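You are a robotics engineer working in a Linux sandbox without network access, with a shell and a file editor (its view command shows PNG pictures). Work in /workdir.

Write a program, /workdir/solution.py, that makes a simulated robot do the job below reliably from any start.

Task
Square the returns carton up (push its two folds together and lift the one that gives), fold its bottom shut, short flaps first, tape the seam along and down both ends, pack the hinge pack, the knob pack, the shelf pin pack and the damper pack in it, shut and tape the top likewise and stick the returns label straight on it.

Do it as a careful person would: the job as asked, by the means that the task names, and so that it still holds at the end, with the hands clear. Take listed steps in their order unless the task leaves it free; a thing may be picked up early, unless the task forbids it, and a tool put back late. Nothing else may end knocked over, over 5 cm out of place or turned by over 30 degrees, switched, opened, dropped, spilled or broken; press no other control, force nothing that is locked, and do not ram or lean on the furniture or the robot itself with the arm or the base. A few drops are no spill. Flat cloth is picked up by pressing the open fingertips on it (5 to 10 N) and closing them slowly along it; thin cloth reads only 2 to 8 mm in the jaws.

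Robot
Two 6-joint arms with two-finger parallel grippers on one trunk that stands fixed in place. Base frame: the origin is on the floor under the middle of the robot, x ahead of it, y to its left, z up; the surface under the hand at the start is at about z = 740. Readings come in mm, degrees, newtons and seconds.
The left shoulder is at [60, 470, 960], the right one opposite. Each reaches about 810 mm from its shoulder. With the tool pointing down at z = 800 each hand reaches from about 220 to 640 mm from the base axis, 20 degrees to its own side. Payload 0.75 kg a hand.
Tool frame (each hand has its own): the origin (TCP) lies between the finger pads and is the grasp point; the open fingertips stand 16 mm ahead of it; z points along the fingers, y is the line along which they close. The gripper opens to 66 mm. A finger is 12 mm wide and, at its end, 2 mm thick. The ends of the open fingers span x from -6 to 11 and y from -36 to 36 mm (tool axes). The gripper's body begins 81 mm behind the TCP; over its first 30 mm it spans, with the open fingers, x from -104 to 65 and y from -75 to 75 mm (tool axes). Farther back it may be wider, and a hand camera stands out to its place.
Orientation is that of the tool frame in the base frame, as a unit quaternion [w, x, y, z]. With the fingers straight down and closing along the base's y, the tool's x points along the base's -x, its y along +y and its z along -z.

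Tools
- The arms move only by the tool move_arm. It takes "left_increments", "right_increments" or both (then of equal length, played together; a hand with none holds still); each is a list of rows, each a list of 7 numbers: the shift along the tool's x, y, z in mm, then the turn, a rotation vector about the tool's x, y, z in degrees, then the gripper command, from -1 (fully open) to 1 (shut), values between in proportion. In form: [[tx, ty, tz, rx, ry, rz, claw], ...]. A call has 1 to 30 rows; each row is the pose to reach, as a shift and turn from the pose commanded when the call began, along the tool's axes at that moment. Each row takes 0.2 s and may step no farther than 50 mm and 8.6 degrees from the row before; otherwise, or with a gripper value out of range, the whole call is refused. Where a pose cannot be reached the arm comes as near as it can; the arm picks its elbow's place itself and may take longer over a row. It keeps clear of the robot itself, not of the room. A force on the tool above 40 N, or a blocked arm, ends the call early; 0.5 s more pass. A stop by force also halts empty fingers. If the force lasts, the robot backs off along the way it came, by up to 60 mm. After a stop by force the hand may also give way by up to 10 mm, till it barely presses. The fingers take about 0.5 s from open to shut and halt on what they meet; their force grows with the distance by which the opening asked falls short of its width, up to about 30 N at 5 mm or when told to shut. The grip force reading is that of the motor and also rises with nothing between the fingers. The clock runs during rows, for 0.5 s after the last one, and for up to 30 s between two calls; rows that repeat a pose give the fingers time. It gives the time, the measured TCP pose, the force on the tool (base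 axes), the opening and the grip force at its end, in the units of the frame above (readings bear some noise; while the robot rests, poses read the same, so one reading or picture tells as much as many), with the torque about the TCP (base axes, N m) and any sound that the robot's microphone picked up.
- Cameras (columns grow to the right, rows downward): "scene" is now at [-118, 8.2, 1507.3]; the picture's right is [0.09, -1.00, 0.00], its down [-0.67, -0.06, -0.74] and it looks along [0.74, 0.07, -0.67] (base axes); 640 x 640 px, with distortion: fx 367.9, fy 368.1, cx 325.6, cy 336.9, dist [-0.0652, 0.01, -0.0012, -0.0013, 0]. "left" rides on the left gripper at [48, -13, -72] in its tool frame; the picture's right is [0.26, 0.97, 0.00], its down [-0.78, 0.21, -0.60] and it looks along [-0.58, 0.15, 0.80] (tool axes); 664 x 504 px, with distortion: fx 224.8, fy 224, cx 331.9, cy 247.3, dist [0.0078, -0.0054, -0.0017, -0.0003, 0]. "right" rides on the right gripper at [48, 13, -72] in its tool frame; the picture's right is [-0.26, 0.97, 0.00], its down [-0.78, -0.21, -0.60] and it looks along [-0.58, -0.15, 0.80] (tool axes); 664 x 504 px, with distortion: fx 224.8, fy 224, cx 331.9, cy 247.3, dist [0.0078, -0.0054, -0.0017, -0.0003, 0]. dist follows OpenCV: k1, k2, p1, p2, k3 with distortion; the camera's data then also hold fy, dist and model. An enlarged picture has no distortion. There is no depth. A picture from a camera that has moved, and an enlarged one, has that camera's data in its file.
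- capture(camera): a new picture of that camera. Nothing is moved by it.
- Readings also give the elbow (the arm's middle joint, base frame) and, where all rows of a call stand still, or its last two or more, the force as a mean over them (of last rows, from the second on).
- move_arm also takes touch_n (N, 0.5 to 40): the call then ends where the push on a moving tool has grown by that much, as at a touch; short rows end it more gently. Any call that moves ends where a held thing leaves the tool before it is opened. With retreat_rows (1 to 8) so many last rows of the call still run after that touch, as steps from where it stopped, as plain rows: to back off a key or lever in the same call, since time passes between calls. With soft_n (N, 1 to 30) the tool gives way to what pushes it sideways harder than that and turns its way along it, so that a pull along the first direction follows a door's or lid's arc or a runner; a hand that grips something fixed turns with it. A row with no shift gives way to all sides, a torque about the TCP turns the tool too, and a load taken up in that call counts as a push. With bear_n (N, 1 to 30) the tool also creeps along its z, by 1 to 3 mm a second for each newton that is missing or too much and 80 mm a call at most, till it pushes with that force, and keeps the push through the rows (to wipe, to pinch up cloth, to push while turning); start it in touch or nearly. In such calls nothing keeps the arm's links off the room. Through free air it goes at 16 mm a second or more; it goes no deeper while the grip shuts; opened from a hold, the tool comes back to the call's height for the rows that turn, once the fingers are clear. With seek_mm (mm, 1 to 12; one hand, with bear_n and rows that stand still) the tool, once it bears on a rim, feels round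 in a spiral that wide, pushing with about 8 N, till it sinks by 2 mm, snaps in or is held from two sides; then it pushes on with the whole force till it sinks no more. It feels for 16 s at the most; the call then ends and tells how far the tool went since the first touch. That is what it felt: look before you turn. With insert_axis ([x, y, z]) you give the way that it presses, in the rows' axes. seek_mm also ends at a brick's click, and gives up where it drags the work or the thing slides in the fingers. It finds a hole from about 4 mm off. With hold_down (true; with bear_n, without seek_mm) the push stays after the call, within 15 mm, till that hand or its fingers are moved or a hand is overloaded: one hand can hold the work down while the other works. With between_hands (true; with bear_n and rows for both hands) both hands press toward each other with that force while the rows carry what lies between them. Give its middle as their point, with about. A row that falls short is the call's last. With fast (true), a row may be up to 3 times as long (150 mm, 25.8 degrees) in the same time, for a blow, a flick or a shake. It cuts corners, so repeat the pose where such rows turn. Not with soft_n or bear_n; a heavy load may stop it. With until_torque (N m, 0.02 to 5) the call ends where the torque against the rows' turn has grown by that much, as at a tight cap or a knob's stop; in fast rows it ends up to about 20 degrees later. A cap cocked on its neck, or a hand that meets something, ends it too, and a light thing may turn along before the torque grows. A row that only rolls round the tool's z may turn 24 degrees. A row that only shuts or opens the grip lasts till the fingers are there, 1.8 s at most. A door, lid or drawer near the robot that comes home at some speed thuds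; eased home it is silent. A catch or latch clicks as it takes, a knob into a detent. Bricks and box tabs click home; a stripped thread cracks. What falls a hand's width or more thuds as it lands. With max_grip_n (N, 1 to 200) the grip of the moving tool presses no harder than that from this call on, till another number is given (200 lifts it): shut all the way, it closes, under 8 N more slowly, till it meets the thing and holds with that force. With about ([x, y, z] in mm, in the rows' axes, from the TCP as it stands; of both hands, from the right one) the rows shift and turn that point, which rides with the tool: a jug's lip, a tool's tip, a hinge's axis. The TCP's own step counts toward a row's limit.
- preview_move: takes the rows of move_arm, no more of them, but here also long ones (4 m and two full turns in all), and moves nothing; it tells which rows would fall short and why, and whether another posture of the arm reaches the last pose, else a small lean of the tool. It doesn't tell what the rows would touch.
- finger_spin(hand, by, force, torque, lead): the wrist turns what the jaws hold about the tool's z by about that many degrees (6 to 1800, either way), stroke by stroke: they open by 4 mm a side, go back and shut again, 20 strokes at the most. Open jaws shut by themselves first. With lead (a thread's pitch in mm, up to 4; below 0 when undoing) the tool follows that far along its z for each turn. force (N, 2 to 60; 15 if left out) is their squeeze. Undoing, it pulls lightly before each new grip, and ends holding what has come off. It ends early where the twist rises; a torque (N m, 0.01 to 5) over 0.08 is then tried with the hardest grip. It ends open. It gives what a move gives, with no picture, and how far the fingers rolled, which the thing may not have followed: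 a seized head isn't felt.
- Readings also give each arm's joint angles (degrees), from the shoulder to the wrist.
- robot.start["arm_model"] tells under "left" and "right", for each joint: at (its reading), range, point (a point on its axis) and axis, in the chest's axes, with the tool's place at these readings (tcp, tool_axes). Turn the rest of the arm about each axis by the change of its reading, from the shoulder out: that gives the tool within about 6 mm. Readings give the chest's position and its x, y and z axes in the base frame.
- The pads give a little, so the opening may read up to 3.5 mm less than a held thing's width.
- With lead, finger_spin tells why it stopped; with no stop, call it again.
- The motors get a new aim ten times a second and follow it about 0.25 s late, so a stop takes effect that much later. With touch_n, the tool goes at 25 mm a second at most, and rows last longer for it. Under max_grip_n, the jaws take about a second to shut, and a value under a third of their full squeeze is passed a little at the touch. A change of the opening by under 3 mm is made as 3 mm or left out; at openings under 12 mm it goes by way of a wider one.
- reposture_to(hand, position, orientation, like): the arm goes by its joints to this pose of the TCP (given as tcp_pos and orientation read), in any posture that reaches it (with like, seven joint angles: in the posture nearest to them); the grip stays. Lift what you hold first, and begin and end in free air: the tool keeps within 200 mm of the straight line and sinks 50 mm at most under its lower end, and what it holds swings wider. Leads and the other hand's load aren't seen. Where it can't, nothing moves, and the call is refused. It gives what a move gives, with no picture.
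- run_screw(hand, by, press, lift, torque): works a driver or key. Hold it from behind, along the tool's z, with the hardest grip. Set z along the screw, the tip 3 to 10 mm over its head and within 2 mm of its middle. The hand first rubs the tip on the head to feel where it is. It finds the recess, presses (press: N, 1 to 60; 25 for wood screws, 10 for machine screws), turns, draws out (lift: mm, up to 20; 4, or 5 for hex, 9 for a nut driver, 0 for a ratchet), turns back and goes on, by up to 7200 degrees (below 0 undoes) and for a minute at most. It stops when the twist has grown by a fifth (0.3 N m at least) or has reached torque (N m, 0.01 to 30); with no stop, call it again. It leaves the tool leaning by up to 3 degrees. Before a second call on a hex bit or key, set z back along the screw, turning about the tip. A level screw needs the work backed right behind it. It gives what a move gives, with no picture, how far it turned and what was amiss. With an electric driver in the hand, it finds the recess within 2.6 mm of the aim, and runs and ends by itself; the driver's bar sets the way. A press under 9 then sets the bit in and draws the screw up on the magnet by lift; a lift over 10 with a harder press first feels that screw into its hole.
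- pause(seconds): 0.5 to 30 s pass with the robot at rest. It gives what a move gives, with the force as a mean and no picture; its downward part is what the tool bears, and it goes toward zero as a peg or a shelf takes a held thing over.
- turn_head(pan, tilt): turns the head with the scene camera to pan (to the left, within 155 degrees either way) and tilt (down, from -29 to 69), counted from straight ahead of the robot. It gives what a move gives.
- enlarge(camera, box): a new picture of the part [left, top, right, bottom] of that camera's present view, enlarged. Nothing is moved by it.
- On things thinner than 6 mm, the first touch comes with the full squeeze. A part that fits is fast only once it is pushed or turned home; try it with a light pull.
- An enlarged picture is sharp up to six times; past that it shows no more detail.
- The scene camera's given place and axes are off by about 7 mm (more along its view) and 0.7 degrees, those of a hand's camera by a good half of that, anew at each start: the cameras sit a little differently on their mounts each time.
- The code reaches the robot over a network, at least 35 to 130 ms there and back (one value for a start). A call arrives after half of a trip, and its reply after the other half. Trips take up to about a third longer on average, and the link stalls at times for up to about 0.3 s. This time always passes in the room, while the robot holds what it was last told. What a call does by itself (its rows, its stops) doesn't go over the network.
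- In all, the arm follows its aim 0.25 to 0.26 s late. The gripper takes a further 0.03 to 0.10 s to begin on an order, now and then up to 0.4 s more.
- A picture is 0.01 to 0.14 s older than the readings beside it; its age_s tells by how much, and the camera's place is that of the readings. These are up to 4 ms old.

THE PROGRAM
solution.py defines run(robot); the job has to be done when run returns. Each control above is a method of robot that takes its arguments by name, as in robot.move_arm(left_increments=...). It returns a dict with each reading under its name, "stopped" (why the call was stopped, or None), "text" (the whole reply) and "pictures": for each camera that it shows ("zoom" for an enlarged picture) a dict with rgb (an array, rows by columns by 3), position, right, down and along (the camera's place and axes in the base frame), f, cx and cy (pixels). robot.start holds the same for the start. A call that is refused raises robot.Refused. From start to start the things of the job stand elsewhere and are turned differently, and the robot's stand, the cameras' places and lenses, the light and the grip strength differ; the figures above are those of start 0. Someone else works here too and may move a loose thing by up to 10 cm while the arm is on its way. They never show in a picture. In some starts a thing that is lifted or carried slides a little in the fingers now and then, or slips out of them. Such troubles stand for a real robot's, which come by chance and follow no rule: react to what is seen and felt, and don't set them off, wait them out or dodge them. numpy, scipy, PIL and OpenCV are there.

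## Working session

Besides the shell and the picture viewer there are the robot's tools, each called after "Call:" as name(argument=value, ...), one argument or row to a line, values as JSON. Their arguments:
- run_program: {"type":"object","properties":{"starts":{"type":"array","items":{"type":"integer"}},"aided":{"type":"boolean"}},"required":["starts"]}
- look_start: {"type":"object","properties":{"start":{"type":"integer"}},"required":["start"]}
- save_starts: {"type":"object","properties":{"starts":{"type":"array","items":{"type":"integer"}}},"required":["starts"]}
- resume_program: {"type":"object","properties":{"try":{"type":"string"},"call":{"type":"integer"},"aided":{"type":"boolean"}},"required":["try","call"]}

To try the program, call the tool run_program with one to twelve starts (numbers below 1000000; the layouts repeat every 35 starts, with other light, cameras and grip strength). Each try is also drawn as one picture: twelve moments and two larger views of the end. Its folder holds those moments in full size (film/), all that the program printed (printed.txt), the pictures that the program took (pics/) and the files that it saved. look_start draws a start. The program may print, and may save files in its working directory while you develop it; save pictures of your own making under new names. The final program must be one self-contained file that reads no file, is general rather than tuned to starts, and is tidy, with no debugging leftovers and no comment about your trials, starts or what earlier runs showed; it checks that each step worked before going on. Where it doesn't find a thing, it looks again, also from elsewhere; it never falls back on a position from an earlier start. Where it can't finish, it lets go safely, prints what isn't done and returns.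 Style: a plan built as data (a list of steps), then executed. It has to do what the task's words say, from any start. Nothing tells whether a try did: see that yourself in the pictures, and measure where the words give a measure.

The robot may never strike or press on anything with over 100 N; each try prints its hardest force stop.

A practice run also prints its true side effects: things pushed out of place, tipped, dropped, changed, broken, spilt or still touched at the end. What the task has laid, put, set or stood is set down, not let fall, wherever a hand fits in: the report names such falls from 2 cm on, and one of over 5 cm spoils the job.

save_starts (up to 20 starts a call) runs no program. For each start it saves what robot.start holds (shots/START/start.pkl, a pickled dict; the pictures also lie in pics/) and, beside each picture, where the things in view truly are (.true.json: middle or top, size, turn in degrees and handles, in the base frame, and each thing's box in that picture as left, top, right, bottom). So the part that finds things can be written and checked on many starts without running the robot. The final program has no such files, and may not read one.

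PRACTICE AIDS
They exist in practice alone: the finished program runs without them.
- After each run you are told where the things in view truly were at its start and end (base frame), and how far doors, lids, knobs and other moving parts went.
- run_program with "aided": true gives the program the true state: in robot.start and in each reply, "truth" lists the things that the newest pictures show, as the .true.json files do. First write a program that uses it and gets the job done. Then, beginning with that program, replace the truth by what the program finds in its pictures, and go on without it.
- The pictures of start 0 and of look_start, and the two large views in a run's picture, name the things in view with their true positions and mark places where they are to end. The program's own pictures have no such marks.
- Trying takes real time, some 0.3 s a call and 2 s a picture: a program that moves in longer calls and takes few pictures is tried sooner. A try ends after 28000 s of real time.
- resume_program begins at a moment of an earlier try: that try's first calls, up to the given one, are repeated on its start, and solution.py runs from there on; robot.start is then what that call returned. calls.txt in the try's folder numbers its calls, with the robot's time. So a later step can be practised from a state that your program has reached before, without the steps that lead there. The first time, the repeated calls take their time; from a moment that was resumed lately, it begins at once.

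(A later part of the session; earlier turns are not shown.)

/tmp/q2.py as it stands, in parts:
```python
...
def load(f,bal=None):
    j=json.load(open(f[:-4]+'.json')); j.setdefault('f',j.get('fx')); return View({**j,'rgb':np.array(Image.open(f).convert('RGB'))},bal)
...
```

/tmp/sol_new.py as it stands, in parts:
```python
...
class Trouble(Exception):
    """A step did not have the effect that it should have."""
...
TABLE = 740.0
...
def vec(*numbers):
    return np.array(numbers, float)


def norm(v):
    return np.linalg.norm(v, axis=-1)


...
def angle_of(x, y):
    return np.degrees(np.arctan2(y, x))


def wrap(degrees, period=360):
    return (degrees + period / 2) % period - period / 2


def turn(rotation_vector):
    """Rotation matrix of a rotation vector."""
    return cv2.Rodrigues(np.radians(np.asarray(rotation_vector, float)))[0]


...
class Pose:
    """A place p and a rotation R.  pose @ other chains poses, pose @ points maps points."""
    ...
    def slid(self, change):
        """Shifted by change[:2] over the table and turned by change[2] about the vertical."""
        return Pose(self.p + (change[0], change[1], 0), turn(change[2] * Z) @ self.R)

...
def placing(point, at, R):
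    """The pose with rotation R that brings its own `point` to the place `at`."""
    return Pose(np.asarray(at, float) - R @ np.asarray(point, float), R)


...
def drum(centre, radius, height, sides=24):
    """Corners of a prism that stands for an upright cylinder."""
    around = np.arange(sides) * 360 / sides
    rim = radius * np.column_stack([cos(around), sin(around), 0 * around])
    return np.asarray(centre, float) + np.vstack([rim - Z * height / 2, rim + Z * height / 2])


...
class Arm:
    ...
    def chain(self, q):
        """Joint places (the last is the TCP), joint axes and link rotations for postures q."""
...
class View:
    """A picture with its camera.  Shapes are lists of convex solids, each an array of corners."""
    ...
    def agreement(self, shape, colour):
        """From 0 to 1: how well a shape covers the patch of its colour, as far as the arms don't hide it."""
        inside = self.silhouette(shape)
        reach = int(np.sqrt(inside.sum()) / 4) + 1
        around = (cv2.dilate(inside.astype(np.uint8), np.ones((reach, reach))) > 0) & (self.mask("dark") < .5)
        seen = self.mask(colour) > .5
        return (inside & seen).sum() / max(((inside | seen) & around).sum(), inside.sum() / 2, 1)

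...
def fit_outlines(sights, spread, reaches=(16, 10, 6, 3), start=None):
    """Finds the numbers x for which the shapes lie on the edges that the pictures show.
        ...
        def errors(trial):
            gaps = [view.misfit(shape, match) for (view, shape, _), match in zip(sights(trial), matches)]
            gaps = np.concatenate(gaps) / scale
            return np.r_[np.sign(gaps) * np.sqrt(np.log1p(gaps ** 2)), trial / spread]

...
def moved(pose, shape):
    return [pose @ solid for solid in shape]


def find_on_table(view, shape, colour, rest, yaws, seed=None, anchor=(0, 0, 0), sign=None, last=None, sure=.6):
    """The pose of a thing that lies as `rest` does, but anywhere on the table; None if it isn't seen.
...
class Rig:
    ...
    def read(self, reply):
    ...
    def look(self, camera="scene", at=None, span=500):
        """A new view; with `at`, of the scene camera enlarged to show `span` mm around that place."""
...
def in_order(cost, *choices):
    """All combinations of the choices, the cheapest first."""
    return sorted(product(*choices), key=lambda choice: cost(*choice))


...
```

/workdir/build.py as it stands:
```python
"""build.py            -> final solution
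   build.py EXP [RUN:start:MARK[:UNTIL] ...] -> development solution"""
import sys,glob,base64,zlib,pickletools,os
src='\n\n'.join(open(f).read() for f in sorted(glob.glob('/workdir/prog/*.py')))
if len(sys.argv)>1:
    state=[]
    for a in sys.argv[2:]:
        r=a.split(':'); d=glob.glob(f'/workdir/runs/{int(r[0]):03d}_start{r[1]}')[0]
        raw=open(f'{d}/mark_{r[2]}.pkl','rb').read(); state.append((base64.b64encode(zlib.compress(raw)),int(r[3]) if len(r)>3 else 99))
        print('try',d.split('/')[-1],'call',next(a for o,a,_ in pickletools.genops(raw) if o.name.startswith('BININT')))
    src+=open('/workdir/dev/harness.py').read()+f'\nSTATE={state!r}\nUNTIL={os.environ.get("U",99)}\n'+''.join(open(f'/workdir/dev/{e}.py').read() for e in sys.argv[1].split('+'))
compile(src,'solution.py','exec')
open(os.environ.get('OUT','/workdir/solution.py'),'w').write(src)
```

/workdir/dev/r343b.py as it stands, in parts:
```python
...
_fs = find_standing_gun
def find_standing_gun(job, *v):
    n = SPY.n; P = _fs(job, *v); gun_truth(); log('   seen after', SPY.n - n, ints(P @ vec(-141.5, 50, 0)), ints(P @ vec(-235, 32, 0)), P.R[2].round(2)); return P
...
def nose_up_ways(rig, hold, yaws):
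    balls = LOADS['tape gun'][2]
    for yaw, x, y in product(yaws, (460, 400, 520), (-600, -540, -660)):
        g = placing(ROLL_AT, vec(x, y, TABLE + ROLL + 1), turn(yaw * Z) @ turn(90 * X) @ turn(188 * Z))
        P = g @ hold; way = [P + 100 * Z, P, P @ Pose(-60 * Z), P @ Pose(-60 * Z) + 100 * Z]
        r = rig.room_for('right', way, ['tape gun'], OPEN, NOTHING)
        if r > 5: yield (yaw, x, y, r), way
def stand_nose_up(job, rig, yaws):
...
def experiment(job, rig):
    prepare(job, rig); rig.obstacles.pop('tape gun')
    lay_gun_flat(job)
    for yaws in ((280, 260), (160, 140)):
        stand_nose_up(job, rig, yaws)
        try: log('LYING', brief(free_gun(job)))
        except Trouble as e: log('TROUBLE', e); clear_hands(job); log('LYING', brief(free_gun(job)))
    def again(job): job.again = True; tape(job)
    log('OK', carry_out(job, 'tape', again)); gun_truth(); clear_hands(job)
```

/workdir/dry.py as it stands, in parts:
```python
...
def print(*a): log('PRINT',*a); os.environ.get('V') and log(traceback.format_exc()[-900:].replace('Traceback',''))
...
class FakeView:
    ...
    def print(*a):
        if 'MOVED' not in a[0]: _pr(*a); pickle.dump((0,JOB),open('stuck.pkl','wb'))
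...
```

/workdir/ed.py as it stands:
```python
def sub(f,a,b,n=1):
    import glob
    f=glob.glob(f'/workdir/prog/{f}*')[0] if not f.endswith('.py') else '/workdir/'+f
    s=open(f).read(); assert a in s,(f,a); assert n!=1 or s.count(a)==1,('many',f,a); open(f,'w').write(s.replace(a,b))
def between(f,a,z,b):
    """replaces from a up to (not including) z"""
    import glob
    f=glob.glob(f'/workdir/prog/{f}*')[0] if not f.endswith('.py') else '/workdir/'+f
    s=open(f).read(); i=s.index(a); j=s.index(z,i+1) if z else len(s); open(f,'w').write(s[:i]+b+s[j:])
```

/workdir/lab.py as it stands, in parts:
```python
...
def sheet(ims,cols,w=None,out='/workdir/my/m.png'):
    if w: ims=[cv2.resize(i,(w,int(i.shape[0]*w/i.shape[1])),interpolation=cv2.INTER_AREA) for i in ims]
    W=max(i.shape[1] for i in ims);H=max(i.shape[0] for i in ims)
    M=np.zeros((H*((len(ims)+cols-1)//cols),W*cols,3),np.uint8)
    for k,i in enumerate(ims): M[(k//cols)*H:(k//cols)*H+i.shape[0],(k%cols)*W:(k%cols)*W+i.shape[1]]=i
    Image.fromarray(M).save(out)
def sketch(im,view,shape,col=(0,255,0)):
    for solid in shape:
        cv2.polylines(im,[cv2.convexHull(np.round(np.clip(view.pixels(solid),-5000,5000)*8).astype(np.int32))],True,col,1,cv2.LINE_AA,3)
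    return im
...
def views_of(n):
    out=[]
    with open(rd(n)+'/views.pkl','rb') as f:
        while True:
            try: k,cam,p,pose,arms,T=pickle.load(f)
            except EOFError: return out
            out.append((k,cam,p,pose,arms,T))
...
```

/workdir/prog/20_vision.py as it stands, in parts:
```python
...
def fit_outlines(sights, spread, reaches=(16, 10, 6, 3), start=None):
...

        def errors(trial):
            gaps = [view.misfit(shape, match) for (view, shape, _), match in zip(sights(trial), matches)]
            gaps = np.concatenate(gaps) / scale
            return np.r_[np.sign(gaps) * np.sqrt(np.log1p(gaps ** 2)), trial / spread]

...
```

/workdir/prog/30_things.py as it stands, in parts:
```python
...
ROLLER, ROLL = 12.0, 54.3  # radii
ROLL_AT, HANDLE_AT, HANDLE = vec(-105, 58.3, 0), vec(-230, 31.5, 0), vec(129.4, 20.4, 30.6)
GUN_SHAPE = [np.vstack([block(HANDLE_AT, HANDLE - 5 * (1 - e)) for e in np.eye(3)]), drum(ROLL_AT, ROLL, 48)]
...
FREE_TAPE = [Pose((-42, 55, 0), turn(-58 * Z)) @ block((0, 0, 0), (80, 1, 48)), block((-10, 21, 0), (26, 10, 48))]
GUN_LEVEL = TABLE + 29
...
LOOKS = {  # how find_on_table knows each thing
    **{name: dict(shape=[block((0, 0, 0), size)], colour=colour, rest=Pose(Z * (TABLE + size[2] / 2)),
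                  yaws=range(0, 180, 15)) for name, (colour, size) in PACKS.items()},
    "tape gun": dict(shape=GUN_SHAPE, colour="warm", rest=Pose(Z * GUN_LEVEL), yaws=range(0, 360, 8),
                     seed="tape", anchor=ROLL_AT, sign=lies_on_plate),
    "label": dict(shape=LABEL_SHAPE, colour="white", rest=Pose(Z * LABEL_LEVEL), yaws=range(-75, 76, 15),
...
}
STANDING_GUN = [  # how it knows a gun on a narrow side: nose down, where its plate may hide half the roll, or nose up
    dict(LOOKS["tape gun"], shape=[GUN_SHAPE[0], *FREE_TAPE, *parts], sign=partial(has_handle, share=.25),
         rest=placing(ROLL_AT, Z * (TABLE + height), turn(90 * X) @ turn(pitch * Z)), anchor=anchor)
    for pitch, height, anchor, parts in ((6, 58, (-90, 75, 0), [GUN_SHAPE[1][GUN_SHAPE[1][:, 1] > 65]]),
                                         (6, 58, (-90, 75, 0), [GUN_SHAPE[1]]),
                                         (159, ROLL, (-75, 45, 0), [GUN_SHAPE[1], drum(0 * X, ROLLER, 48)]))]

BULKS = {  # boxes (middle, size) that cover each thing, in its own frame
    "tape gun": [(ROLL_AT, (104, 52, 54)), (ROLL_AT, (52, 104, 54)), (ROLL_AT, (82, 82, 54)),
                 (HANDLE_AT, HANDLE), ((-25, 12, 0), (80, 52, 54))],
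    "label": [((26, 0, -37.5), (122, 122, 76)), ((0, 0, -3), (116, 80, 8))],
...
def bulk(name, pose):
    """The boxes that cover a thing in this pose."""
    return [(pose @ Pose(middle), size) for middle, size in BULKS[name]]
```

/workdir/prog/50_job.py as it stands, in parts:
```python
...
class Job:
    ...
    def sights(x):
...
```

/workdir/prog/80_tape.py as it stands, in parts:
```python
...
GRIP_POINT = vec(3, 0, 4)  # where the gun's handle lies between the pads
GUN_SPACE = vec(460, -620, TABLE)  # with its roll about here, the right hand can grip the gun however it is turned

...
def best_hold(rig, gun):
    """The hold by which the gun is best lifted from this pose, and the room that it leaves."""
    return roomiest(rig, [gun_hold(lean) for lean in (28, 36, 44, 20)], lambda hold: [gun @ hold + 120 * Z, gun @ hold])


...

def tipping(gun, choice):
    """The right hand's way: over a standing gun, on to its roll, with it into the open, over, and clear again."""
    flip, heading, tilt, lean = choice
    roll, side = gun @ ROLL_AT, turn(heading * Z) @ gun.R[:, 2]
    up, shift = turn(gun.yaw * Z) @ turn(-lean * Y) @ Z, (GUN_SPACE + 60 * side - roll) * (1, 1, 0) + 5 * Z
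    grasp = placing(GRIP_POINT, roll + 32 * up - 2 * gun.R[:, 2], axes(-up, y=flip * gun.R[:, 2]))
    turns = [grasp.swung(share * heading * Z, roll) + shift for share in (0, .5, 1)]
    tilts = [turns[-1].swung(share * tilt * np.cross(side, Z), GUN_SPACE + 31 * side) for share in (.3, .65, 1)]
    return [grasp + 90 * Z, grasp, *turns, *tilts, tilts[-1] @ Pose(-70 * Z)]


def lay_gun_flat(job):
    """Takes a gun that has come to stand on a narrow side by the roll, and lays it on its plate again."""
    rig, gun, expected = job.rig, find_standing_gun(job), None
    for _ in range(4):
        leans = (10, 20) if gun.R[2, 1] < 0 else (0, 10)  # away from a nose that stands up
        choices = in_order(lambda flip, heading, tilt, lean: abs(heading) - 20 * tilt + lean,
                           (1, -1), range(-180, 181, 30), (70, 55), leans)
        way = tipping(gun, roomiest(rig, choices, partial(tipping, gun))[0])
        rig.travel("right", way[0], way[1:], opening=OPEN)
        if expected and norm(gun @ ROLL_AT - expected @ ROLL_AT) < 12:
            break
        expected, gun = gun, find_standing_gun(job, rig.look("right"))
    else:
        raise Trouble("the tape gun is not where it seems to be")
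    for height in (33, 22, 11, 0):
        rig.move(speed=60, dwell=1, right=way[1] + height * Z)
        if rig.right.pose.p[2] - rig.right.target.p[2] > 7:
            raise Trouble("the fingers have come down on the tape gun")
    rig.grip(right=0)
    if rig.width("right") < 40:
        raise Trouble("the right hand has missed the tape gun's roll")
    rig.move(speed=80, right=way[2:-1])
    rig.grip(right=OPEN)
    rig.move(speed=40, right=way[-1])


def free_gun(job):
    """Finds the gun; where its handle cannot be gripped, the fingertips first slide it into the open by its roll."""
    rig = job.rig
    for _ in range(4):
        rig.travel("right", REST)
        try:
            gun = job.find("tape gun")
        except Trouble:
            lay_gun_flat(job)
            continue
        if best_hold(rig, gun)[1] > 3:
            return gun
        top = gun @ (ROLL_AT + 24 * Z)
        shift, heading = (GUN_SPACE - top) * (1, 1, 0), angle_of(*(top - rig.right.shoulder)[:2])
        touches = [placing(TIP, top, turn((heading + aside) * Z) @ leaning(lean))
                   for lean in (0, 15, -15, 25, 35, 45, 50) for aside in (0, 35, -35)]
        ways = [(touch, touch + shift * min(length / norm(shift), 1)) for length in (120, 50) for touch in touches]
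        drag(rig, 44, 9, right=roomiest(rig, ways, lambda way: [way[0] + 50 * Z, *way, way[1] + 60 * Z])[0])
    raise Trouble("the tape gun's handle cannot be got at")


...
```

Call:
resume_program(
  try="119_start343",
  call=245,
  aided=true,
)

```text
start 343: the program ran to its end; ended at 988 s after 224 calls; force stops 0; side effects: none; picture: runs/129_start343/film.png
truly, at the start (base frame, mm): returns carton middle [381.0, -181.0, 742.0], turned -98.0 degrees; hinge pack middle [318.0, 40.0, 759.0], turned -96.0 degrees; returns carton inside top [337.0, -175.0, 828.0], turned -98.0 degrees; knob pack middle [310.0, 256.0, 758.0], turned -170.0 degrees; shelf pin pack middle [402.0, 102.0, 755.0], turned 119.0 degrees; damper pack middle [421.0, 275.0, 756.0], turned 84.0 degrees; returns label middle [545.0, 149.0, 815.0], turned -90.0 degrees; label feeder middle [571.0, 149.0, 777.0], turned -90.0 degrees; returns carton left bottom flap middle [297.0, -135.0, 749.0], turned to 0.0 degrees (shut 90.0, open 0.0); returns carton front bottom flap middle [288.0, -169.0, 742.0], turned to 0.0 degrees (shut 90.0, open 0.0); returns carton left wall middle [386.0, -146.0, 749.0], turned to 2.0 degrees (shut 90.0, open 0.0); returns carton left top flap middle [475.0, -158.0, 749.0], turned to 0.0 degrees (shut 90.0, open 0.0); returns carton back bottom flap middle [266.0, -337.0, 752.0], turned to 0.0 degrees (shut 90.0, open 0.0); returns carton front top flap middle [474.0, -194.0, 742.0], turned to 0.0 degrees (shut 90.0, open 0.0); returns carton back wall middle [359.0, -350.0, 752.0], turned to 178.0 degrees (shut 90.0, open 0.0); returns carton back top flap middle [452.0, -362.0, 752.0], turned to 0.0 degrees (shut 90.0,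 open 0.0)
truly, at the end (base frame, mm): returns carton middle [339.0, -209.0, 876.0], turned -35.0 degrees; hinge pack middle [344.0, 182.0, 759.0], turned -180.0 degrees; returns carton inside top [389.0, -137.0, 921.0], turned -35.0 degrees; knob pack middle [307.0, 291.0, 758.0], turned -169.0 degrees; shelf pin pack middle [510.0, 300.0, 755.0], turned -90.0 degrees; damper pack middle [421.0, 275.0, 756.0], turned 84.0 degrees; returns label middle [545.0, 149.0, 815.0], turned -90.0 degrees; red tape gun middle [495.0, -628.0, 769.0], turned 160.0 degrees; returns carton front top flap middle [340.0, -208.0, 783.0], turned to 0.9 degrees (shut 90.0, open 0.0)
truly, parts that move: returns carton left bottom flap turns from 90 (shut) to 0 (open) degrees: 0 at the start, 0 to 90 on the way, 90 at the end; returns carton front bottom flap turns from 90 (shut) to 0 (open) degrees: 0 at the start, 0 to 90.2 on the way, 90.2 at the end; returns carton left wall turns from 90 (shut) to 0 (open) degrees: 2 at the start, 2 to 87.7 on the way, 87.7 at the end; returns carton left top flap turns from 90 (shut) to 0 (open) degrees: 0 at the start, 0 to 0 on the way, -0 at the end; returns carton back bottom flap turns from 90 (shut) to 0 (open) degrees: 0 at the start, 0 to 90.3 on the way, 90.3 at the end; returns carton front top flap turns from 90 (shut) to 0 (open) degrees: 0 at the start, 0 to 0.9 on the way, 0.9 at the end; returns carton back wall turns from 90 (shut) to 0 (open) degrees: 178 at the start, 92.3 to 178 on the way, 92.3 at the end; returns carton back top flap turns from 90 (shut) to 0 (open) degrees: 0 at the start, 0 to 0.2 on the way, 0.2 at the end
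```

```bash
cd /workdir && cp old/solution_125.py solution.py; cut -c1-180 runs/129_start343/log.txt | head -120
```

```text
home (460,-558,10)
  #248 carton (392,-138,-34) c88 [90,90,90,90] err(0.2,1.6,0.3) c88 [90,90,90,90]
  #249 hinge pack (342,185,1) err(-2.1,3.3,0.7)
  #250 knob pack (304,294,11) err(-3.3,3.5,0.4)
  #251 shelf pin pack (509,306,90) err(-1.4,5.7,0.2)
  #252 damper pack (419,280,84) err(-2.1,4.9,-0.1)
   #253 TRUE [488.0, -760.0, 786.0] 38.0 90 [[416.0, -816.0, 758.0]]
   seen after 1 490,-755,786 418,-812,758 [0.1 1.  0. ]
   #255 TRUE [488.0, -760.0, 786.0] 38.0 90 [[416.0, -816.0, 758.0]]
   seen after 0 488,-759,786 417,-816,758 [0.1 1.  0. ]
   w 66.0 F [-0.1, 0.2, 2.1] 
   #257 TRUE [488.0, -760.0, 786.0] 38.0 90 [[416.0, -816.0, 758.0]]
    !! #259 right near tape gun: 1
   w 66.0 F [1.0, -1.1, 2.6] 
   #259 TRUE [488.0, -760.0, 786.0] 38.0 90 [[416.0, -816.0, 758.0]]
    !! #261 right near tape gun: 0
   w 66.0 F [1.6, -0.3, 1.8] 
   #261 TRUE [488.0, -760.0, 786.0] 38.0 90 [[416.0, -816.0, 758.0]]
    !! #263 right near tape gun: -1
   w 66.0 F [1.4, -0.2, 1.9] 
   #263 TRUE [488.0, -760.0, 786.0] 38.0 90 [[416.0, -816.0, 758.0]]
    !! #266 right near tape gun: -28
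   w 49.6 F [1.7, -0.3, -2.3] 
   #266 TRUE [429.0, -639.0, 780.0] 45.0 20 [[374.0, -716.0, 770.0]]
   w 65.6 F [2.2, 0.3, -5.2] 
   #269 TRUE [410.0, -615.0, 769.0] 49.0 0 [[361.0, -697.0, 769.0]]
  #272 tape gun (541,-537,49) err(0.2,3.7,0.3)
  #274 tape gun (540,-537,49) err(-0.3,3.6,0.3)
  #282 hold [-2.1  0.4 -1.1] [ 0.6  2.2 -0.2] w 21.8 err [-0.4  2.7  0.2] [ 0.3  1.8 -1.1]
stand (280, 460, -540, np.float64(34.52367372200854))
  #285 hold [-1.9  0.4 -2.2] [ 0.5  1.7 -0. ] w 21.8 err [ 0.1  2.5 -3. ] [ 1.5  2.9 -2.2]
stand (280, 460, -540, np.float64(34.433129994401384))
   #292 TRUE [459.0, -524.0, 827.0] 102.0 90 [[470.0, -572.0, 908.0]]
   #351 TRUE [459.0, -524.0, 827.0] 102.0 90 [[470.0, -572.0, 908.0]]
   seen after 23 488,-533,789 550,-603,772 [ 0.4 -0.9  0. ]
   #377 TRUE [459.0, -524.0, 827.0] 102.0 90 [[470.0, -572.0, 908.0]]
   seen after 24 487,-534,789 550,-603,772 [ 0.4 -0.9  0. ]
    !! #379 right near tape gun: 2
   w 66.0 F [0.4, -0.7, 1.8] 
   #379 TRUE [482.0, -629.0, 794.0] 102.0 90 [[501.0, -721.0, 786.0]]
    !! #381 right near tape gun: 0
   w 66.0 F [1.1, -1.3, 1.6] 
   #381 TRUE [481.0, -627.0, 795.0] 102.0 90 [[500.0, -720.0, 789.0]]
    !! #383 right near tape gun: -0
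   w 66.0 F [1.4, 0.1, 2.2] 
   #383 TRUE [481.0, -626.0, 796.0] 102.0 90 [[500.0, -719.0, 792.0]]
    !! #385 right near tape gun: -1
   w 66.0 F [0.8, 0.6, 4.6] 
   #385 TRUE [480.0, -623.0, 798.0] 101.0 90 [[499.0, -716.0, 800.0]]
TROUBLE the right hand has missed the tape gun's roll
    !! #388 right near tape gun: -30
   #429 TRUE [530.0, -617.0, 789.0] 133.0 90 [[595.0, -685.0, 772.0]]
   seen after 1 530,-611,786 593,-677,758 [0.1 1.  0. ]
   #431 TRUE [530.0, -617.0, 789.0] 133.0 90 [[595.0, -685.0, 772.0]]
   seen after 0 529,-613,789 594,-681,772 [ 0.4 -0.9  0. ]
    !! #433 right near tape gun: 2
   w 66.0 F [2.2, -0.6, 2.2] 
   #433 TRUE [530.0, -617.0, 789.0] 133.0 90 [[595.0, -685.0, 772.0]]
    !! #435 right near tape gun: 0
   w 66.0 F [1.6, -0.4, 2.9] 
   #435 TRUE [530.0, -617.0, 789.0] 133.0 90 [[595.0, -685.0, 772.0]]
    !! #437 right near tape gun: -0
   w 66.0 F [2.5, 0.3, 2.4] 
   #437 TRUE [530.0, -617.0, 789.0] 133.0 90 [[595.0, -685.0, 772.0]]
    !! #439 right near tape gun: -1
   w 66.0 F [0.5, -0.2, 2.2] 
   #439 TRUE [530.0, -617.0, 789.0] 133.0 90 [[595.0, -685.0, 772.0]]
    !! #442 right near tape gun: -30
    !! #442 right near tape gun: -2
    !! #442 right near tape gun: -37
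    !! #442 right near tape gun: -35
   w 53.6 F [-5.3, -1.3, -1.5] 
   #443 TRUE [492.0, -604.0, 781.0] 174.0 21 [[587.0, -597.0, 775.0]]
    !! #446 right near tape gun: -34
   w 65.8 F [-0.3, -0.2, -2.3] 
   #446 TRUE [492.0, -567.0, 771.0] 160.0 3 [[586.0, -583.0, 774.0]]
    !! #448 right near tape gun: -11
    !! #448 right near tape gun: 1
  #449 tape gun (376,-472,160) err(0.8,0.4,0.3)
    !! #452 right near tape gun: -6
  #452 feel right 0.8
    !! #453 right near tape gun: -6
    !! #453 right near tape gun: -2
    !! #454 right near tape gun: -2
    !! #454 right near tape gun: -2
  #456 tape gun (380,-532,160) err(0.6,1.6,0.4)
    !! #459 right near tape gun: -5
  #459 feel right 0.4
    !! #460 right near tape gun: -5
    !! #460 right near tape gun: -3
    !! #461 right near tape gun: -3
    !! #461 right near tape gun: -3
  #463 tape gun (380,-532,160) err(0.4,0.7,0.4)
    !! #466 right near tape gun: -6
  #466 feel right 0.2
    !! #467 right near tape gun: -6
    !! #467 right near tape gun: -3
    !! #468 right near tape gun: -3
    !! #468 right near tape gun: -3
n.py", line 1805, in free_gun
    gun = job.find("tape gun")
  File "solution.py", line 2365, in find
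    P = _find(s, name, *views); Q = true_place(name, SPY.truth)
  File "solution.py", line 1014, in find
    raise Trouble(f"the {name} is nowhere to be seen")
sol.Trouble: the tape gun is nowhere to be seen

During handling of the above exception, another exception occurred:

Traceback (most recent call last):
  File "solution.py", line 2458, in experiment
    try: log('LYING', brief(free_gun(job)))
                            ~~~~~~~~^^^^^
  File "solution.py", line 1807, in free_gun
    lay_gun_flat(job)
    ~~~~~~~~~~~~^^^^^
  File "solution.py", line 2433, in lay_gun_flat
    try: _lay(job)
         ~~~~^^^^^
  File "solution.py", line 1793, in lay_gun_flat
```

```bash
cd /workdir && tail -5 runs/129_start343/log.txt | cut -c1-160; cat > /tmp/w.py <<'E'
exec(open('/workdir/lab.py').read())
n,job=pickle.load(open('/workdir/runs/127_start343/mark_home.pkl','rb')); rig=job.rig
print(rig.obstacles['leaflet'][0][0].p, rig.reserve)
for reserve in (10,4):
  rig.reserve=reserve
  for x,y in ((460,-620),(420,-620),(390,-620),(420,-580),(420,-660)):
    print(reserve,x,y,' '.join(f'{max(best_hold(rig,placing(ROLL_AT,vec(x,y,GUN_LEVEL),turn(a*Z)))[1],-99):3.0f}' for a in range(0,360,15)))
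E
python3 /tmp/w.py
```

```text
  File "solution.py", line 1817, in free_gun
    raise Trouble("the tape gun's handle cannot be got at")
sol.Trouble: the tape gun's handle cannot be got at

    T | retcar [ 339 -209  876] y-35 t90
[ 765. -300.  890.] 4
10 460 -620  10  10  10  10  10  10  10  10  10 -99 -99 -99 -16  -2  10  10  10  10  10  10  10  10  10  10
10 420 -620  10  10  10  10  10  10  10  10  10  10  10  10  10  10  10  10  10  10  10  10  10  10 -99  10
10 390 -620   2  10  10  10  10  10  10  10  10  10  10  10  10  10  10  10  10  10  10  10  10  10 -99 -13
10 420 -580  10  10  10  10  10  10  10  10  10  10  10  10  10  10  10  10  10  10  10  10  10  10  10 -99
10 420 -660  10  10  10  10  10  10  10  10  10  10  10  10  10  10  10  10  10  10  10  10  10  10 -99  10
4 460 -620  10  10  10  10  10  10  10  10  10  10  -0 -16 -16  -2  10  10  10  10  10  10  10  10  10  10
4 420 -620  10  10  10  10  10  10  10  10  10  10  10  10  10  10  10  10  10  10  10  10  10  10  10  10
4 390 -620   2  10  10  10  10  10  10  10  10  10  10  10  10  10  10  10  10  10  10  10  10  10 -99 -13
4 420 -580  10  10  10  10  10  10  10  10  10  10  10  10  10  10  10  10  10  10  10  10  10  10  10   0
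4 420 -660  10  10  10  10  10  10  10  10  10  10  10  10  10  10  10  10  10  10  10  10  10  10 -99  10
```

```bash
cd /workdir && python3 - <<'E'
from ed import *
sub('80','''        shift, heading = (GUN_SPACE - top) * (1, 1, 0), angle_of(*(top - rig.right.shoulder)[:2])
''','''        shift = max(((GUN_SPACE - nearer * X - top) * (1, 1, 0) for nearer in (40, 0)),
                    key=lambda shift: best_hold(rig, gun + shift)[1])
        heading = angle_of(*(top - rig.right.shoulder)[:2])
''')
sub('80','for nearer in (40, 0)','for nearer in (0, 40)')
sub('80','# with its roll about here, the right hand can grip the gun however it is turned','# with its roll here or a little nearer, the right hand can grip the gun')
sub('20','def errors(trial):','def errors(guess):'); sub('20','sights(trial)','sights(guess)'); sub('20','trial / spread','guess / spread')
E
python3 build.py p+r343b 120:343:1
```

```text
try 120_start343 call 40
```

Call:
resume_program(
  try="119_start343",
  call=245,
  aided=true,
)

```text
start 343: the program ran to its end; ended at 1122 s after 276 calls; force stops 0; side effects: none; picture: runs/130_start343/film.png
truly, at the start (base frame, mm): returns carton middle [381.0, -181.0, 742.0], turned -98.0 degrees; hinge pack middle [318.0, 40.0, 759.0], turned -96.0 degrees; returns carton inside top [337.0, -175.0, 828.0], turned -98.0 degrees; knob pack middle [310.0, 256.0, 758.0], turned -170.0 degrees; shelf pin pack middle [402.0, 102.0, 755.0], turned 119.0 degrees; damper pack middle [421.0, 275.0, 756.0], turned 84.0 degrees; returns label middle [545.0, 149.0, 815.0], turned -90.0 degrees; label feeder middle [571.0, 149.0, 777.0], turned -90.0 degrees; returns carton left bottom flap middle [297.0, -135.0, 749.0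], turned to 0.0 degrees (shut 90.0, open 0.0); returns carton front bottom flap middle [288.0, -169.0, 742.0], turned to 0.0 degrees (shut 90.0, open 0.0); returns carton left wall middle [386.0, -146.0, 749.0], turned to 2.0 degrees (shut 90.0, open 0.0); returns carton left top flap middle [475.0, -158.0, 749.0], turned to 0.0 degrees (shut 90.0, open 0.0); returns carton back bottom flap middle [266.0, -337.0, 752.0], turned to 0.0 degrees (shut 90.0, open 0.0); returns carton front top flap middle [474.0, -194.0, 742.0], turned to 0.0 degrees (shut 90.0, open 0.0); returns carton back wall middle [359.0, -350.0, 752.0], turned to 178.0 degrees (shut 90.0, open 0.0); returns carton back top flap middle [452.0, -362.0, 752.0], turned to 0.0 degrees (shut 90.0, open 0.0)
truly, at the end (base frame, mm): returns carton middle [339.0, -209.0, 876.0], turned -35.0 degrees; hinge pack middle [344.0, 182.0, 759.0], turned -180.0 degrees; returns carton inside top [389.0, -137.0, 921.0], turned -35.0 degrees; knob pack middle [307.0, 291.0, 758.0], turned -169.0 degrees; shelf pin pack middle [510.0, 300.0, 755.0], turned -90.0 degrees; damper pack middle [421.0, 275.0, 756.0], turned 84.0 degrees; returns label middle [545.0, 149.0, 815.0], turned -90.0 degrees; returns carton front bottom flap middle [364.0, -173.0, 927.0], turned to 90.2 degrees (shut 90.0, open 0.0); returns carton right bottom flap middle [457.0, -183.0, 923.0], turned to 90.0 degrees (shut 90.0, open 0.0); returns carton right wall middle [492.0, -209.0, 876.0], turned to 87.7 degrees (shut 90.0, open 0.0); returns carton back bottom flap middle [419.0, -105.0, 927.0], turned to 90.3 degrees (shut 90.0, open 0.0); returns carton left bottom flap middle [326.0, -96.0, 923.0], turned to 90.0 degrees (shut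 90.0, open 0.0); returns carton front top flap middle [340.0, -208.0, 783.0], turned to 0.9 degrees (shut 90.0, open 0.0); returns carton right top flap middle [492.0, -209.0, 787.0], turned to -0.0 degrees (shut 90.0, open 0.0)
truly, parts that move: returns carton left bottom flap turns from 90 (shut) to 0 (open) degrees: 0 at the start, 0 to 90 on the way, 90 at the end; returns carton front bottom flap turns from 90 (shut) to 0 (open) degrees: 0 at the start, 0 to 90.2 on the way, 90.2 at the end; returns carton left wall turns from 90 (shut) to 0 (open) degrees: 2 at the start, 2 to 87.7 on the way, 87.7 at the end; returns carton left top flap turns from 90 (shut) to 0 (open) degrees: 0 at the start, 0 to 0 on the way, -0 at the end; returns carton back bottom flap turns from 90 (shut) to 0 (open) degrees: 0 at the start, 0 to 90.3 on the way, 90.3 at the end; returns carton front top flap turns from 90 (shut) to 0 (open) degrees: 0 at the start, 0 to 0.9 on the way, 0.9 at the end; returns carton back wall turns from 90 (shut) to 0 (open) degrees: 178 at the start, 92.3 to 178 on the way, 92.3 at the end; returns carton back top flap turns from 90 (shut) to 0 (open) degrees: 0 at the start, 0 to 0.2 on the way, 0.2 at the end
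```

```bash
cd /workdir && cp old/solution_125.py solution.py; grep -v -E "near tape gun|w 66.0" runs/130_start343/log.txt | awk '{k=$0; sub(/#[0-9]+/,"",k); if(k!=p)print; p=k}' | cut -c1-150 | tail -n +7 | head -90
```

```text
   #253 TRUE [488.0, -760.0, 786.0] 38.0 90 [[416.0, -816.0, 758.0]]
   seen after 1 490,-755,786 418,-812,758 [0.1 1.  0. ]
   #255 TRUE [488.0, -760.0, 786.0] 38.0 90 [[416.0, -816.0, 758.0]]
   seen after 0 488,-760,786 417,-817,758 [0.1 1.  0. ]
   #257 TRUE [488.0, -760.0, 786.0] 38.0 90 [[416.0, -816.0, 758.0]]
   w 49.6 F [0.8, 0.4, -1.8] 
   #266 TRUE [427.0, -637.0, 781.0] 45.0 20 [[373.0, -714.0, 771.0]]
   #269 TRUE [405.0, -608.0, 782.0] 43.0 24 [[349.0, -684.0, 770.0]]
  #272 tape gun (558,-570,34) err(1.0,5.0,0.6)
  #274 tape gun (557,-569,34) err(-0.2,6.0,0.8)
  #282 hold [-3.   0.6 -2.5] [ 0.4  2.7 -0.2] w 21.8 err [ 0.9  3.8 -0.4] [ 0.8  2.5 -1.1]
stand (280, 460, -540, np.float64(34.74385280248771))
  #285 hold [-2.8  0.6 -4.1] [0.4 2.  0.1] w 21.8 err [ 0.3  2.8 -3.5] [ 2.   3.5 -3.1]
stand (280, 460, -540, np.float64(34.78287571536384))
   #292 TRUE [460.0, -526.0, 827.0] 105.0 90 [[472.0, -574.0, 908.0]]
   seen after 23 488,-534,789 553,-602,772 [ 0.4 -0.9  0. ]
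   #377 TRUE [460.0, -526.0, 827.0] 105.0 90 [[472.0, -574.0, 908.0]]
   seen after 24 488,-535,789 553,-602,772 [ 0.4 -0.9  0. ]
   #379 TRUE [484.0, -627.0, 791.0] 101.0 90 [[502.0, -719.0, 778.0]]
   #381 TRUE [484.0, -626.0, 792.0] 101.0 90 [[502.0, -718.0, 779.0]]
   #383 TRUE [483.0, -625.0, 793.0] 101.0 90 [[502.0, -718.0, 782.0]]
   w 65.8 F [1.5, 1.5, 7.0] 
   #385 TRUE [482.0, -620.0, 796.0] 100.0 90 [[499.0, -714.0, 794.0]]
TROUBLE the right hand has missed the tape gun's roll
   #429 TRUE [526.0, -609.0, 789.0] 136.0 90 [[593.0, -674.0, 772.0]]
   seen after 1 515,-585,789 589,-643,772 [ 0.4 -0.9  0. ]
   #431 TRUE [526.0, -609.0, 789.0] 136.0 90 [[593.0, -674.0, 772.0]]
   seen after 0 526,-605,789 593,-670,772 [ 0.4 -0.9  0. ]
   #434 TRUE [526.0, -609.0, 789.0] 136.0 90 [[593.0, -674.0, 772.0]]
   seen after 1 526,-604,786 591,-667,758 [0.1 1.  0. ]
   #436 TRUE [526.0, -609.0, 789.0] 136.0 90 [[593.0, -674.0, 772.0]]
   w 53.6 F [-1.5, 3.6, 0.1] 
   #445 TRUE [479.0, -657.0, 780.0] 155.0 160 [[557.0, -710.0, 772.0]]
   #448 TRUE [447.0, -679.0, 783.0] 162.0 153 [[531.0, -723.0, 772.0]]
 line 1805, in free_gun
    gun = job.find("tape gun")
  File "solution.py", line 2367, in find
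    P = _find(s, name, *views); Q = true_place(name, SPY.truth)
  File "solution.py", line 1014, in find
    raise Trouble(f"the {name} is nowhere to be seen")
sol.Trouble: the tape gun is nowhere to be seen

During handling of the above exception, another exception occurred:

Traceback (most recent call last):
  File "solution.py", line 2312, in run
    try: experiment(JOB, RIG)
         ~~~~~~~~~~^^^^^^^^^^
  File "solution.py", line 2461, in experiment
    except Trouble as e: log('TROUBLE', e); clear_hands(job); log('LYING', brief(free_gun(job)))
                                                                                 ~~~~~~~~^^^^^
  File "solution.py", line 1807, in free_gun
    lay_gun_flat(job)
    ~~~~~~~~~~~~^^^^^
  File "solution.py", line 2435, in lay_gun_flat
    try: _lay(job)
         ~~~~^^^^^
  File "solution.py", line 1775, in lay_gun_flat
    rig, gun, expected = job.rig, find_standing_gun(job), None
                                  ~~~~~~~~~~~~~~~~~^^^^^
  File "solution.py", line 2427, in find_standing_gun
    n = SPY.n; P = _fs(job, *v); gun_truth(); log('   seen after', SPY.n - n, ints(P @ vec(-141.5, 50, 0)), ints(P @ vec(-235, 32, 0)), P.R[2].round(2
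                   ~~~^^^^^^^^^
  File "solution.py", line 1759, in find_standing_gun
    raise Trouble("the tape gun is nowhere to be seen")
sol.Trouble: the tape gun is nowhere to be seen

    T bab=90 fb=90 lb=90 rb=90 | retcar [ 339 -209  876] y-35 t90
```

```bash
cd /workdir && cat > /tmp/st2.py <<'E'
exec(open('/workdir/lab.py').read())
def views(d):
    with open(d+'/views.pkl','rb') as f:
        while True:
            try: yield pickle.load(f)
            except EOFError: return
ims=[]
for run in (129,130):
  for n,cam,p,pose,arms,T in views(f'/workdir/runs/{run}_start343'):
    g=T.get('red tape gun')
    if not (428<=n<=434 and (run==130 or n<432) or run==130 and n in (292,351)): continue
    v=View({**p,'rgb':cv2.imdecode(p['rgb'],1)},p['balance']); v.pose=pose
    out=[]; im=v.rgb.copy()
    for k,looks in enumerate(STANDING_GUN):
        P=find_on_table(v,**looks)
        out.append(f"{norm(P@vec(-141.5,50,0)-g['centre']):3.0f} {wrap(P.yaw-g['yaw']):4.0f} a{v.agreement(moved(P,looks['shape']),'warm'):.2f}" if P else '      -       ')
        if P and k: sketch(im,v,moved(P,looks['shape']),((0,0,255),(0,255,0))[k-1])
    print(run,n,cam[:1],g and (g['yaw'],g['handles'][0][2]),' | '.join(out))
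    cv2.putText(im,f'{run} {n}',(5,40),0,1.3,(255,255,0),3); ims.append(im)
sheet(ims[:8],4,380)
E
python3 /tmp/st2.py
```

```text
129 429 s (133.0, 772.0)       -        |   6    1 a0.73 |       -       
129 431 r (133.0, 772.0)   7   -0 a0.84 |   7   -1 a0.84 |   4    1 a0.89
130 292 s (105.0, 908.0)       -        |       -        |       -       
130 351 r (105.0, 908.0)  49   29 a0.66 |  50   29 a0.71 |  48   29 a0.76
130 429 s (136.0, 772.0)       -        |   6    0 a0.73 |  27    5 a0.77
130 431 r (136.0, 772.0)  71    4 a0.66 |  71    4 a0.66 |   4    0 a0.88
130 433 r (136.0, 772.0)  74    5 a0.72 |  76    5 a0.71 |  75    5 a0.72
130 434 s (136.0, 772.0)       -        |   6    0 a0.74 |       -       
```

View /workdir/my/m.png

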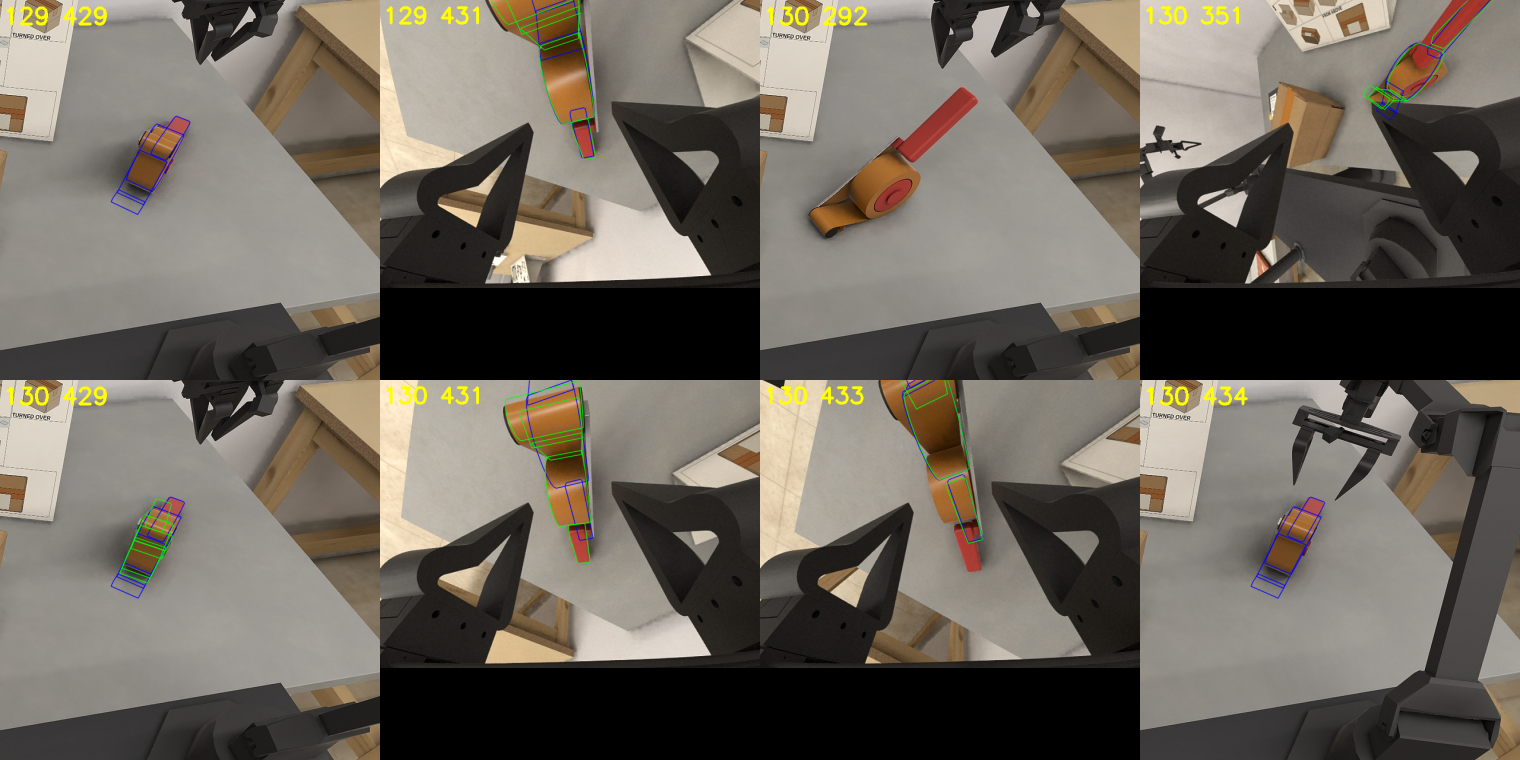

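```bash
cd /workdir && python3 - <<'E'
from ed import *
between('30','STANDING_GUN = [','BULKS = {','''STANDING_GUN = [  # how it knows a gun on a narrow side
    dict(LOOKS["tape gun"], shape=[GUN_SHAPE[0], *FREE_TAPE, *parts], sign=partial(has_handle, share=.25),
         rest=placing(ROLL_AT, Z * (TABLE + height), turn(90 * X) @ turn(pitch * Z)), anchor=anchor)
    for pitch, height, anchor, parts in (
        (6, 58, (-90, 75, 0), [GUN_SHAPE[1]]),  # roll up
        (6, 58, (-90, 75, 0), [GUN_SHAPE[1][GUN_SHAPE[1][:, 1] > 65]]),  # the same, with its plate before the roll
        (159, ROLL, (-75, 45, 0), [GUN_SHAPE[1], drum(0 * X, ROLLER, 48)]),  # nose up
        (227, ROLL, (-75, 45, 0), [GUN_SHAPE[1], drum(0 * X, ROLLER, 48)]))]  # handle up

''')
between('80','def find_standing_gun','def tipping','''def stances(view, near):
    """The gun in each of the ways it can stand, fitted about at this pose, after how well that suits the view."""
    for looks in STANDING_GUN:
        rest, shape = looks["rest"], looks["shape"]
        guess = Pose((near @ ROLL_AT) * (1, 1, 0), turn((near.yaw - rest.yaw) * Z)) @ rest
        gun = guess.slid(fit_outlines(lambda x: [(view, moved(guess.slid(x), shape), "warm")], (20, 20, 10))[0])
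        yield view.agreement(moved(gun, shape), "warm") * looks["sign"](view, gun), gun


def find_standing_gun(job, last=None, *views):
    for view in chain(views, job.views(GUN_SPACE, 640)):
        hints = filter(None, [last] + [find_on_table(view, **looks) for looks in STANDING_GUN])
        fits = {score: gun for hint in hints for score, gun in stances(view, hint) if score > .78}
        if fits:
            job.rig.obstacles["tape gun"] = bulk("tape gun", fits[max(fits)])
            return fits[max(fits)]
    raise Trouble("the tape gun is nowhere to be seen")


''')
sub('80','''    up, shift = turn(gun.yaw * Z) @ turn(-lean * Y) @ Z, (GUN_SPACE + 60 * side - roll) * (1, 1, 0) + 5 * Z
''','''    up = turn(gun.yaw * Z) @ turn(-lean * gun.R[2, 0] * Y) @ Z  # away from the end that is raised
    shift = (GUN_SPACE + 60 * side - roll) * (1, 1, 0) + 5 * Z
''')
sub('80','''    for _ in range(4):
        leans = (10, 20) if gun.R[2, 1] < 0 else (0, 10)  # away from a nose that stands up
        choices = in_order(lambda flip, heading, tilt, lean: abs(heading) - 20 * tilt + lean,
                           (1, -1), range(-180, 181, 30), (70, 55), leans)
''','''    choices = in_order(lambda flip, heading, tilt, lean: abs(heading) - 20 * tilt + lean,
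                       (1, -1), range(-180, 181, 30), (70, 55), (32, 50))
    for _ in range(4):
''')
sub('80','find_standing_gun(job, rig.look("right"))','find_standing_gun(job, gun, rig.look("right"))')
sub('80','tilts[-1] @ Pose(-70 * Z)','tilts[-1] @ Pose(-90 * Z)')
E
cat > /tmp/st3.py <<'E'
exec(open('/workdir/lab.py').read())
def views(d):
    with open(d+'/views.pkl','rb') as f:
        while True:
            try: yield pickle.load(f)
            except EOFError: return
for run in (127,129,130):
  seen=set()
  for n,cam,p,pose,arms,T in views(f'/workdir/runs/{run}_start343'):
    g=T.get('red tape gun')
    if n>660: break
    if not g or g['tilt']<80 or g['centre'][2]>840: continue
    key=(cam,tuple(np.round(pose.p/15)),tuple(np.round(pose.R[:,2]*8)),round(p['f']/100),g['yaw']//5,g['tilt']//9)
    if key in seen: continue
    seen.add(key)
    v=View({**p,'rgb':cv2.imdecode(p['rgb'],1)},p['balance']); v.pose=pose
    hints=[h for h in (find_on_table(v,**l) for l in STANDING_GUN) if h]
    F=[list(stances(v,h)) for h in hints]
    if not F: continue
    best=[max((f[k] for f in F),key=lambda s:s[0]) for k in range(4)]
    s,P=max(best,key=lambda s:s[0])
    ok=abs((P@vec(-235,32,0))[2]-g['handles'][0][2])<6 and g['tilt']<100
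    print(run,n,cam[:1],g['yaw'],g['tilt'],g['handles'][0][2],' '.join(f'{b[0]:.2f}' for b in best),f"err {norm(P@vec(-141.5,50,0)-g['centre']):.0f}",'' if s<=.78 else 'ok' if ok else 'WRONG')
E
python3 /tmp/st3.py
```

```text
127 256 r 38.0 90 758.0 0.97 0.97 0.80 0.00 err 2 ok
127 267 s 159.0 90 758.0 0.90 0.83 0.74 0.00 err 4 ok
127 290 r 159.0 90 758.0 0.95 0.97 0.00 0.00 err 4 ok
127 303 s 159.0 90 758.0 0.90 0.83 0.75 0.00 err 4 ok
127 305 r 159.0 90 758.0 0.96 0.96 0.72 0.00 err 8 ok
127 307 r 159.0 90 758.0 0.98 0.98 0.81 0.00 err 4 ok
127 317 s -127.0 90 758.0 0.92 0.77 0.67 0.00 err 2 ok
127 318 s -127.0 90 758.0 0.92 0.77 0.67 0.00 err 2 ok
127 339 r -127.0 90 758.0 0.95 0.91 0.90 0.72 err 2 ok
127 352 s -127.0 90 758.0 0.92 0.77 0.67 0.00 err 2 ok
127 354 r -127.0 90 758.0 0.98 0.98 0.83 0.00 err 2 ok
127 364 s -52.0 90 758.0 0.92 0.81 0.67 0.00 err 2 ok
127 365 s -52.0 90 758.0 0.73 0.63 0.66 0.00 err 49 
127 438 s -52.0 90 758.0 0.92 0.82 0.67 0.00 err 2 ok
127 440 r -52.0 90 758.0 0.93 0.93 0.00 0.70 err 1 ok
127 483 s -70.0 90 772.0 0.81 0.75 0.88 0.00 err 4 ok
127 486 s -70.0 90 772.0 0.76 0.69 0.89 0.00 err 3 ok
127 559 s -70.0 90 772.0 0.77 0.70 0.89 0.00 err 3 ok
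127 565 s -79.0 90 772.0 0.68 0.68 0.80 0.00 err 4 ok
127 572 s -79.0 90 772.0 0.75 0.74 0.81 0.00 err 3 ok
127 575 s -79.0 90 772.0 0.66 0.66 0.81 0.00 err 3 ok
129 255 r 38.0 90 758.0 0.94 0.94 0.00 0.00 err 1 ok
129 292 s 102.0 90 908.0 0.00 0.00 0.00 0.91 err 2 ok
129 293 s 102.0 90 908.0 0.00 0.00 0.00 0.91 err 2 ok
129 295 s 102.0 90 908.0 0.00 0.00 0.00 0.91 err 2 ok
129 316 r 102.0 90 908.0 0.71 0.66 0.76 0.93 err 1 ok
129 353 r 102.0 90 908.0 0.81 0.81 0.62 0.93 err 2 ok
129 393 s 133.0 90 772.0 0.73 0.71 0.93 0.00 err 5 ok
129 395 s 133.0 90 772.0 0.73 0.71 0.93 0.00 err 4 ok
129 429 s 133.0 90 772.0 0.73 0.71 0.94 0.00 err 3 ok
129 431 r 133.0 90 772.0 0.84 0.84 0.91 0.00 err 2 ok
130 255 r 38.0 90 758.0 0.95 0.95 0.00 0.00 err 0 ok
130 292 s 105.0 90 908.0 0.00 0.00 0.00 0.91 err 2 ok
130 293 s 105.0 90 908.0 0.00 0.00 0.00 0.91 err 2 ok
130 295 s 105.0 90 908.0 0.00 0.00 0.00 0.91 err 2 ok
130 316 r 105.0 90 908.0 0.72 0.66 0.76 0.93 err 1 ok
130 353 r 105.0 90 908.0 0.81 0.81 0.61 0.91 err 2 ok
130 380 s 101.0 90 778.0 0.71 0.59 0.90 0.67 err 5 ok
130 395 s 136.0 90 772.0 0.73 0.73 0.93 0.00 err 6 ok
130 429 s 136.0 90 772.0 0.73 0.73 0.93 0.00 err 6 ok
130 431 r 136.0 90 772.0 0.78 0.78 0.93 0.00 err 3 ok
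130 433 r 136.0 90 772.0 0.72 0.72 0.72 0.00 err 74 
130 452 s 171.0 174 761.0 0.00 0.00 0.00 0.60 err 112 
```

```bash
cd /workdir && python3 - <<'E'
from ed import *
sub('dev/r343b.py','turn(188 * Z)','turn(PITCH * Z)')
sub('dev/r343b.py','''    for yaws in ((280, 260), (160, 140)):
''','''    global PITCH
    for yaws, PITCH in (((280, 260), 195), ((160, 140), 177), ((260, 240), 177)):
''')
sub('dev/r343b.py','if r > 5: yield','if r > 0: yield')
E
python3 build.py p+r343b 120:343:1
```

```text
try 120_start343 call 40
```

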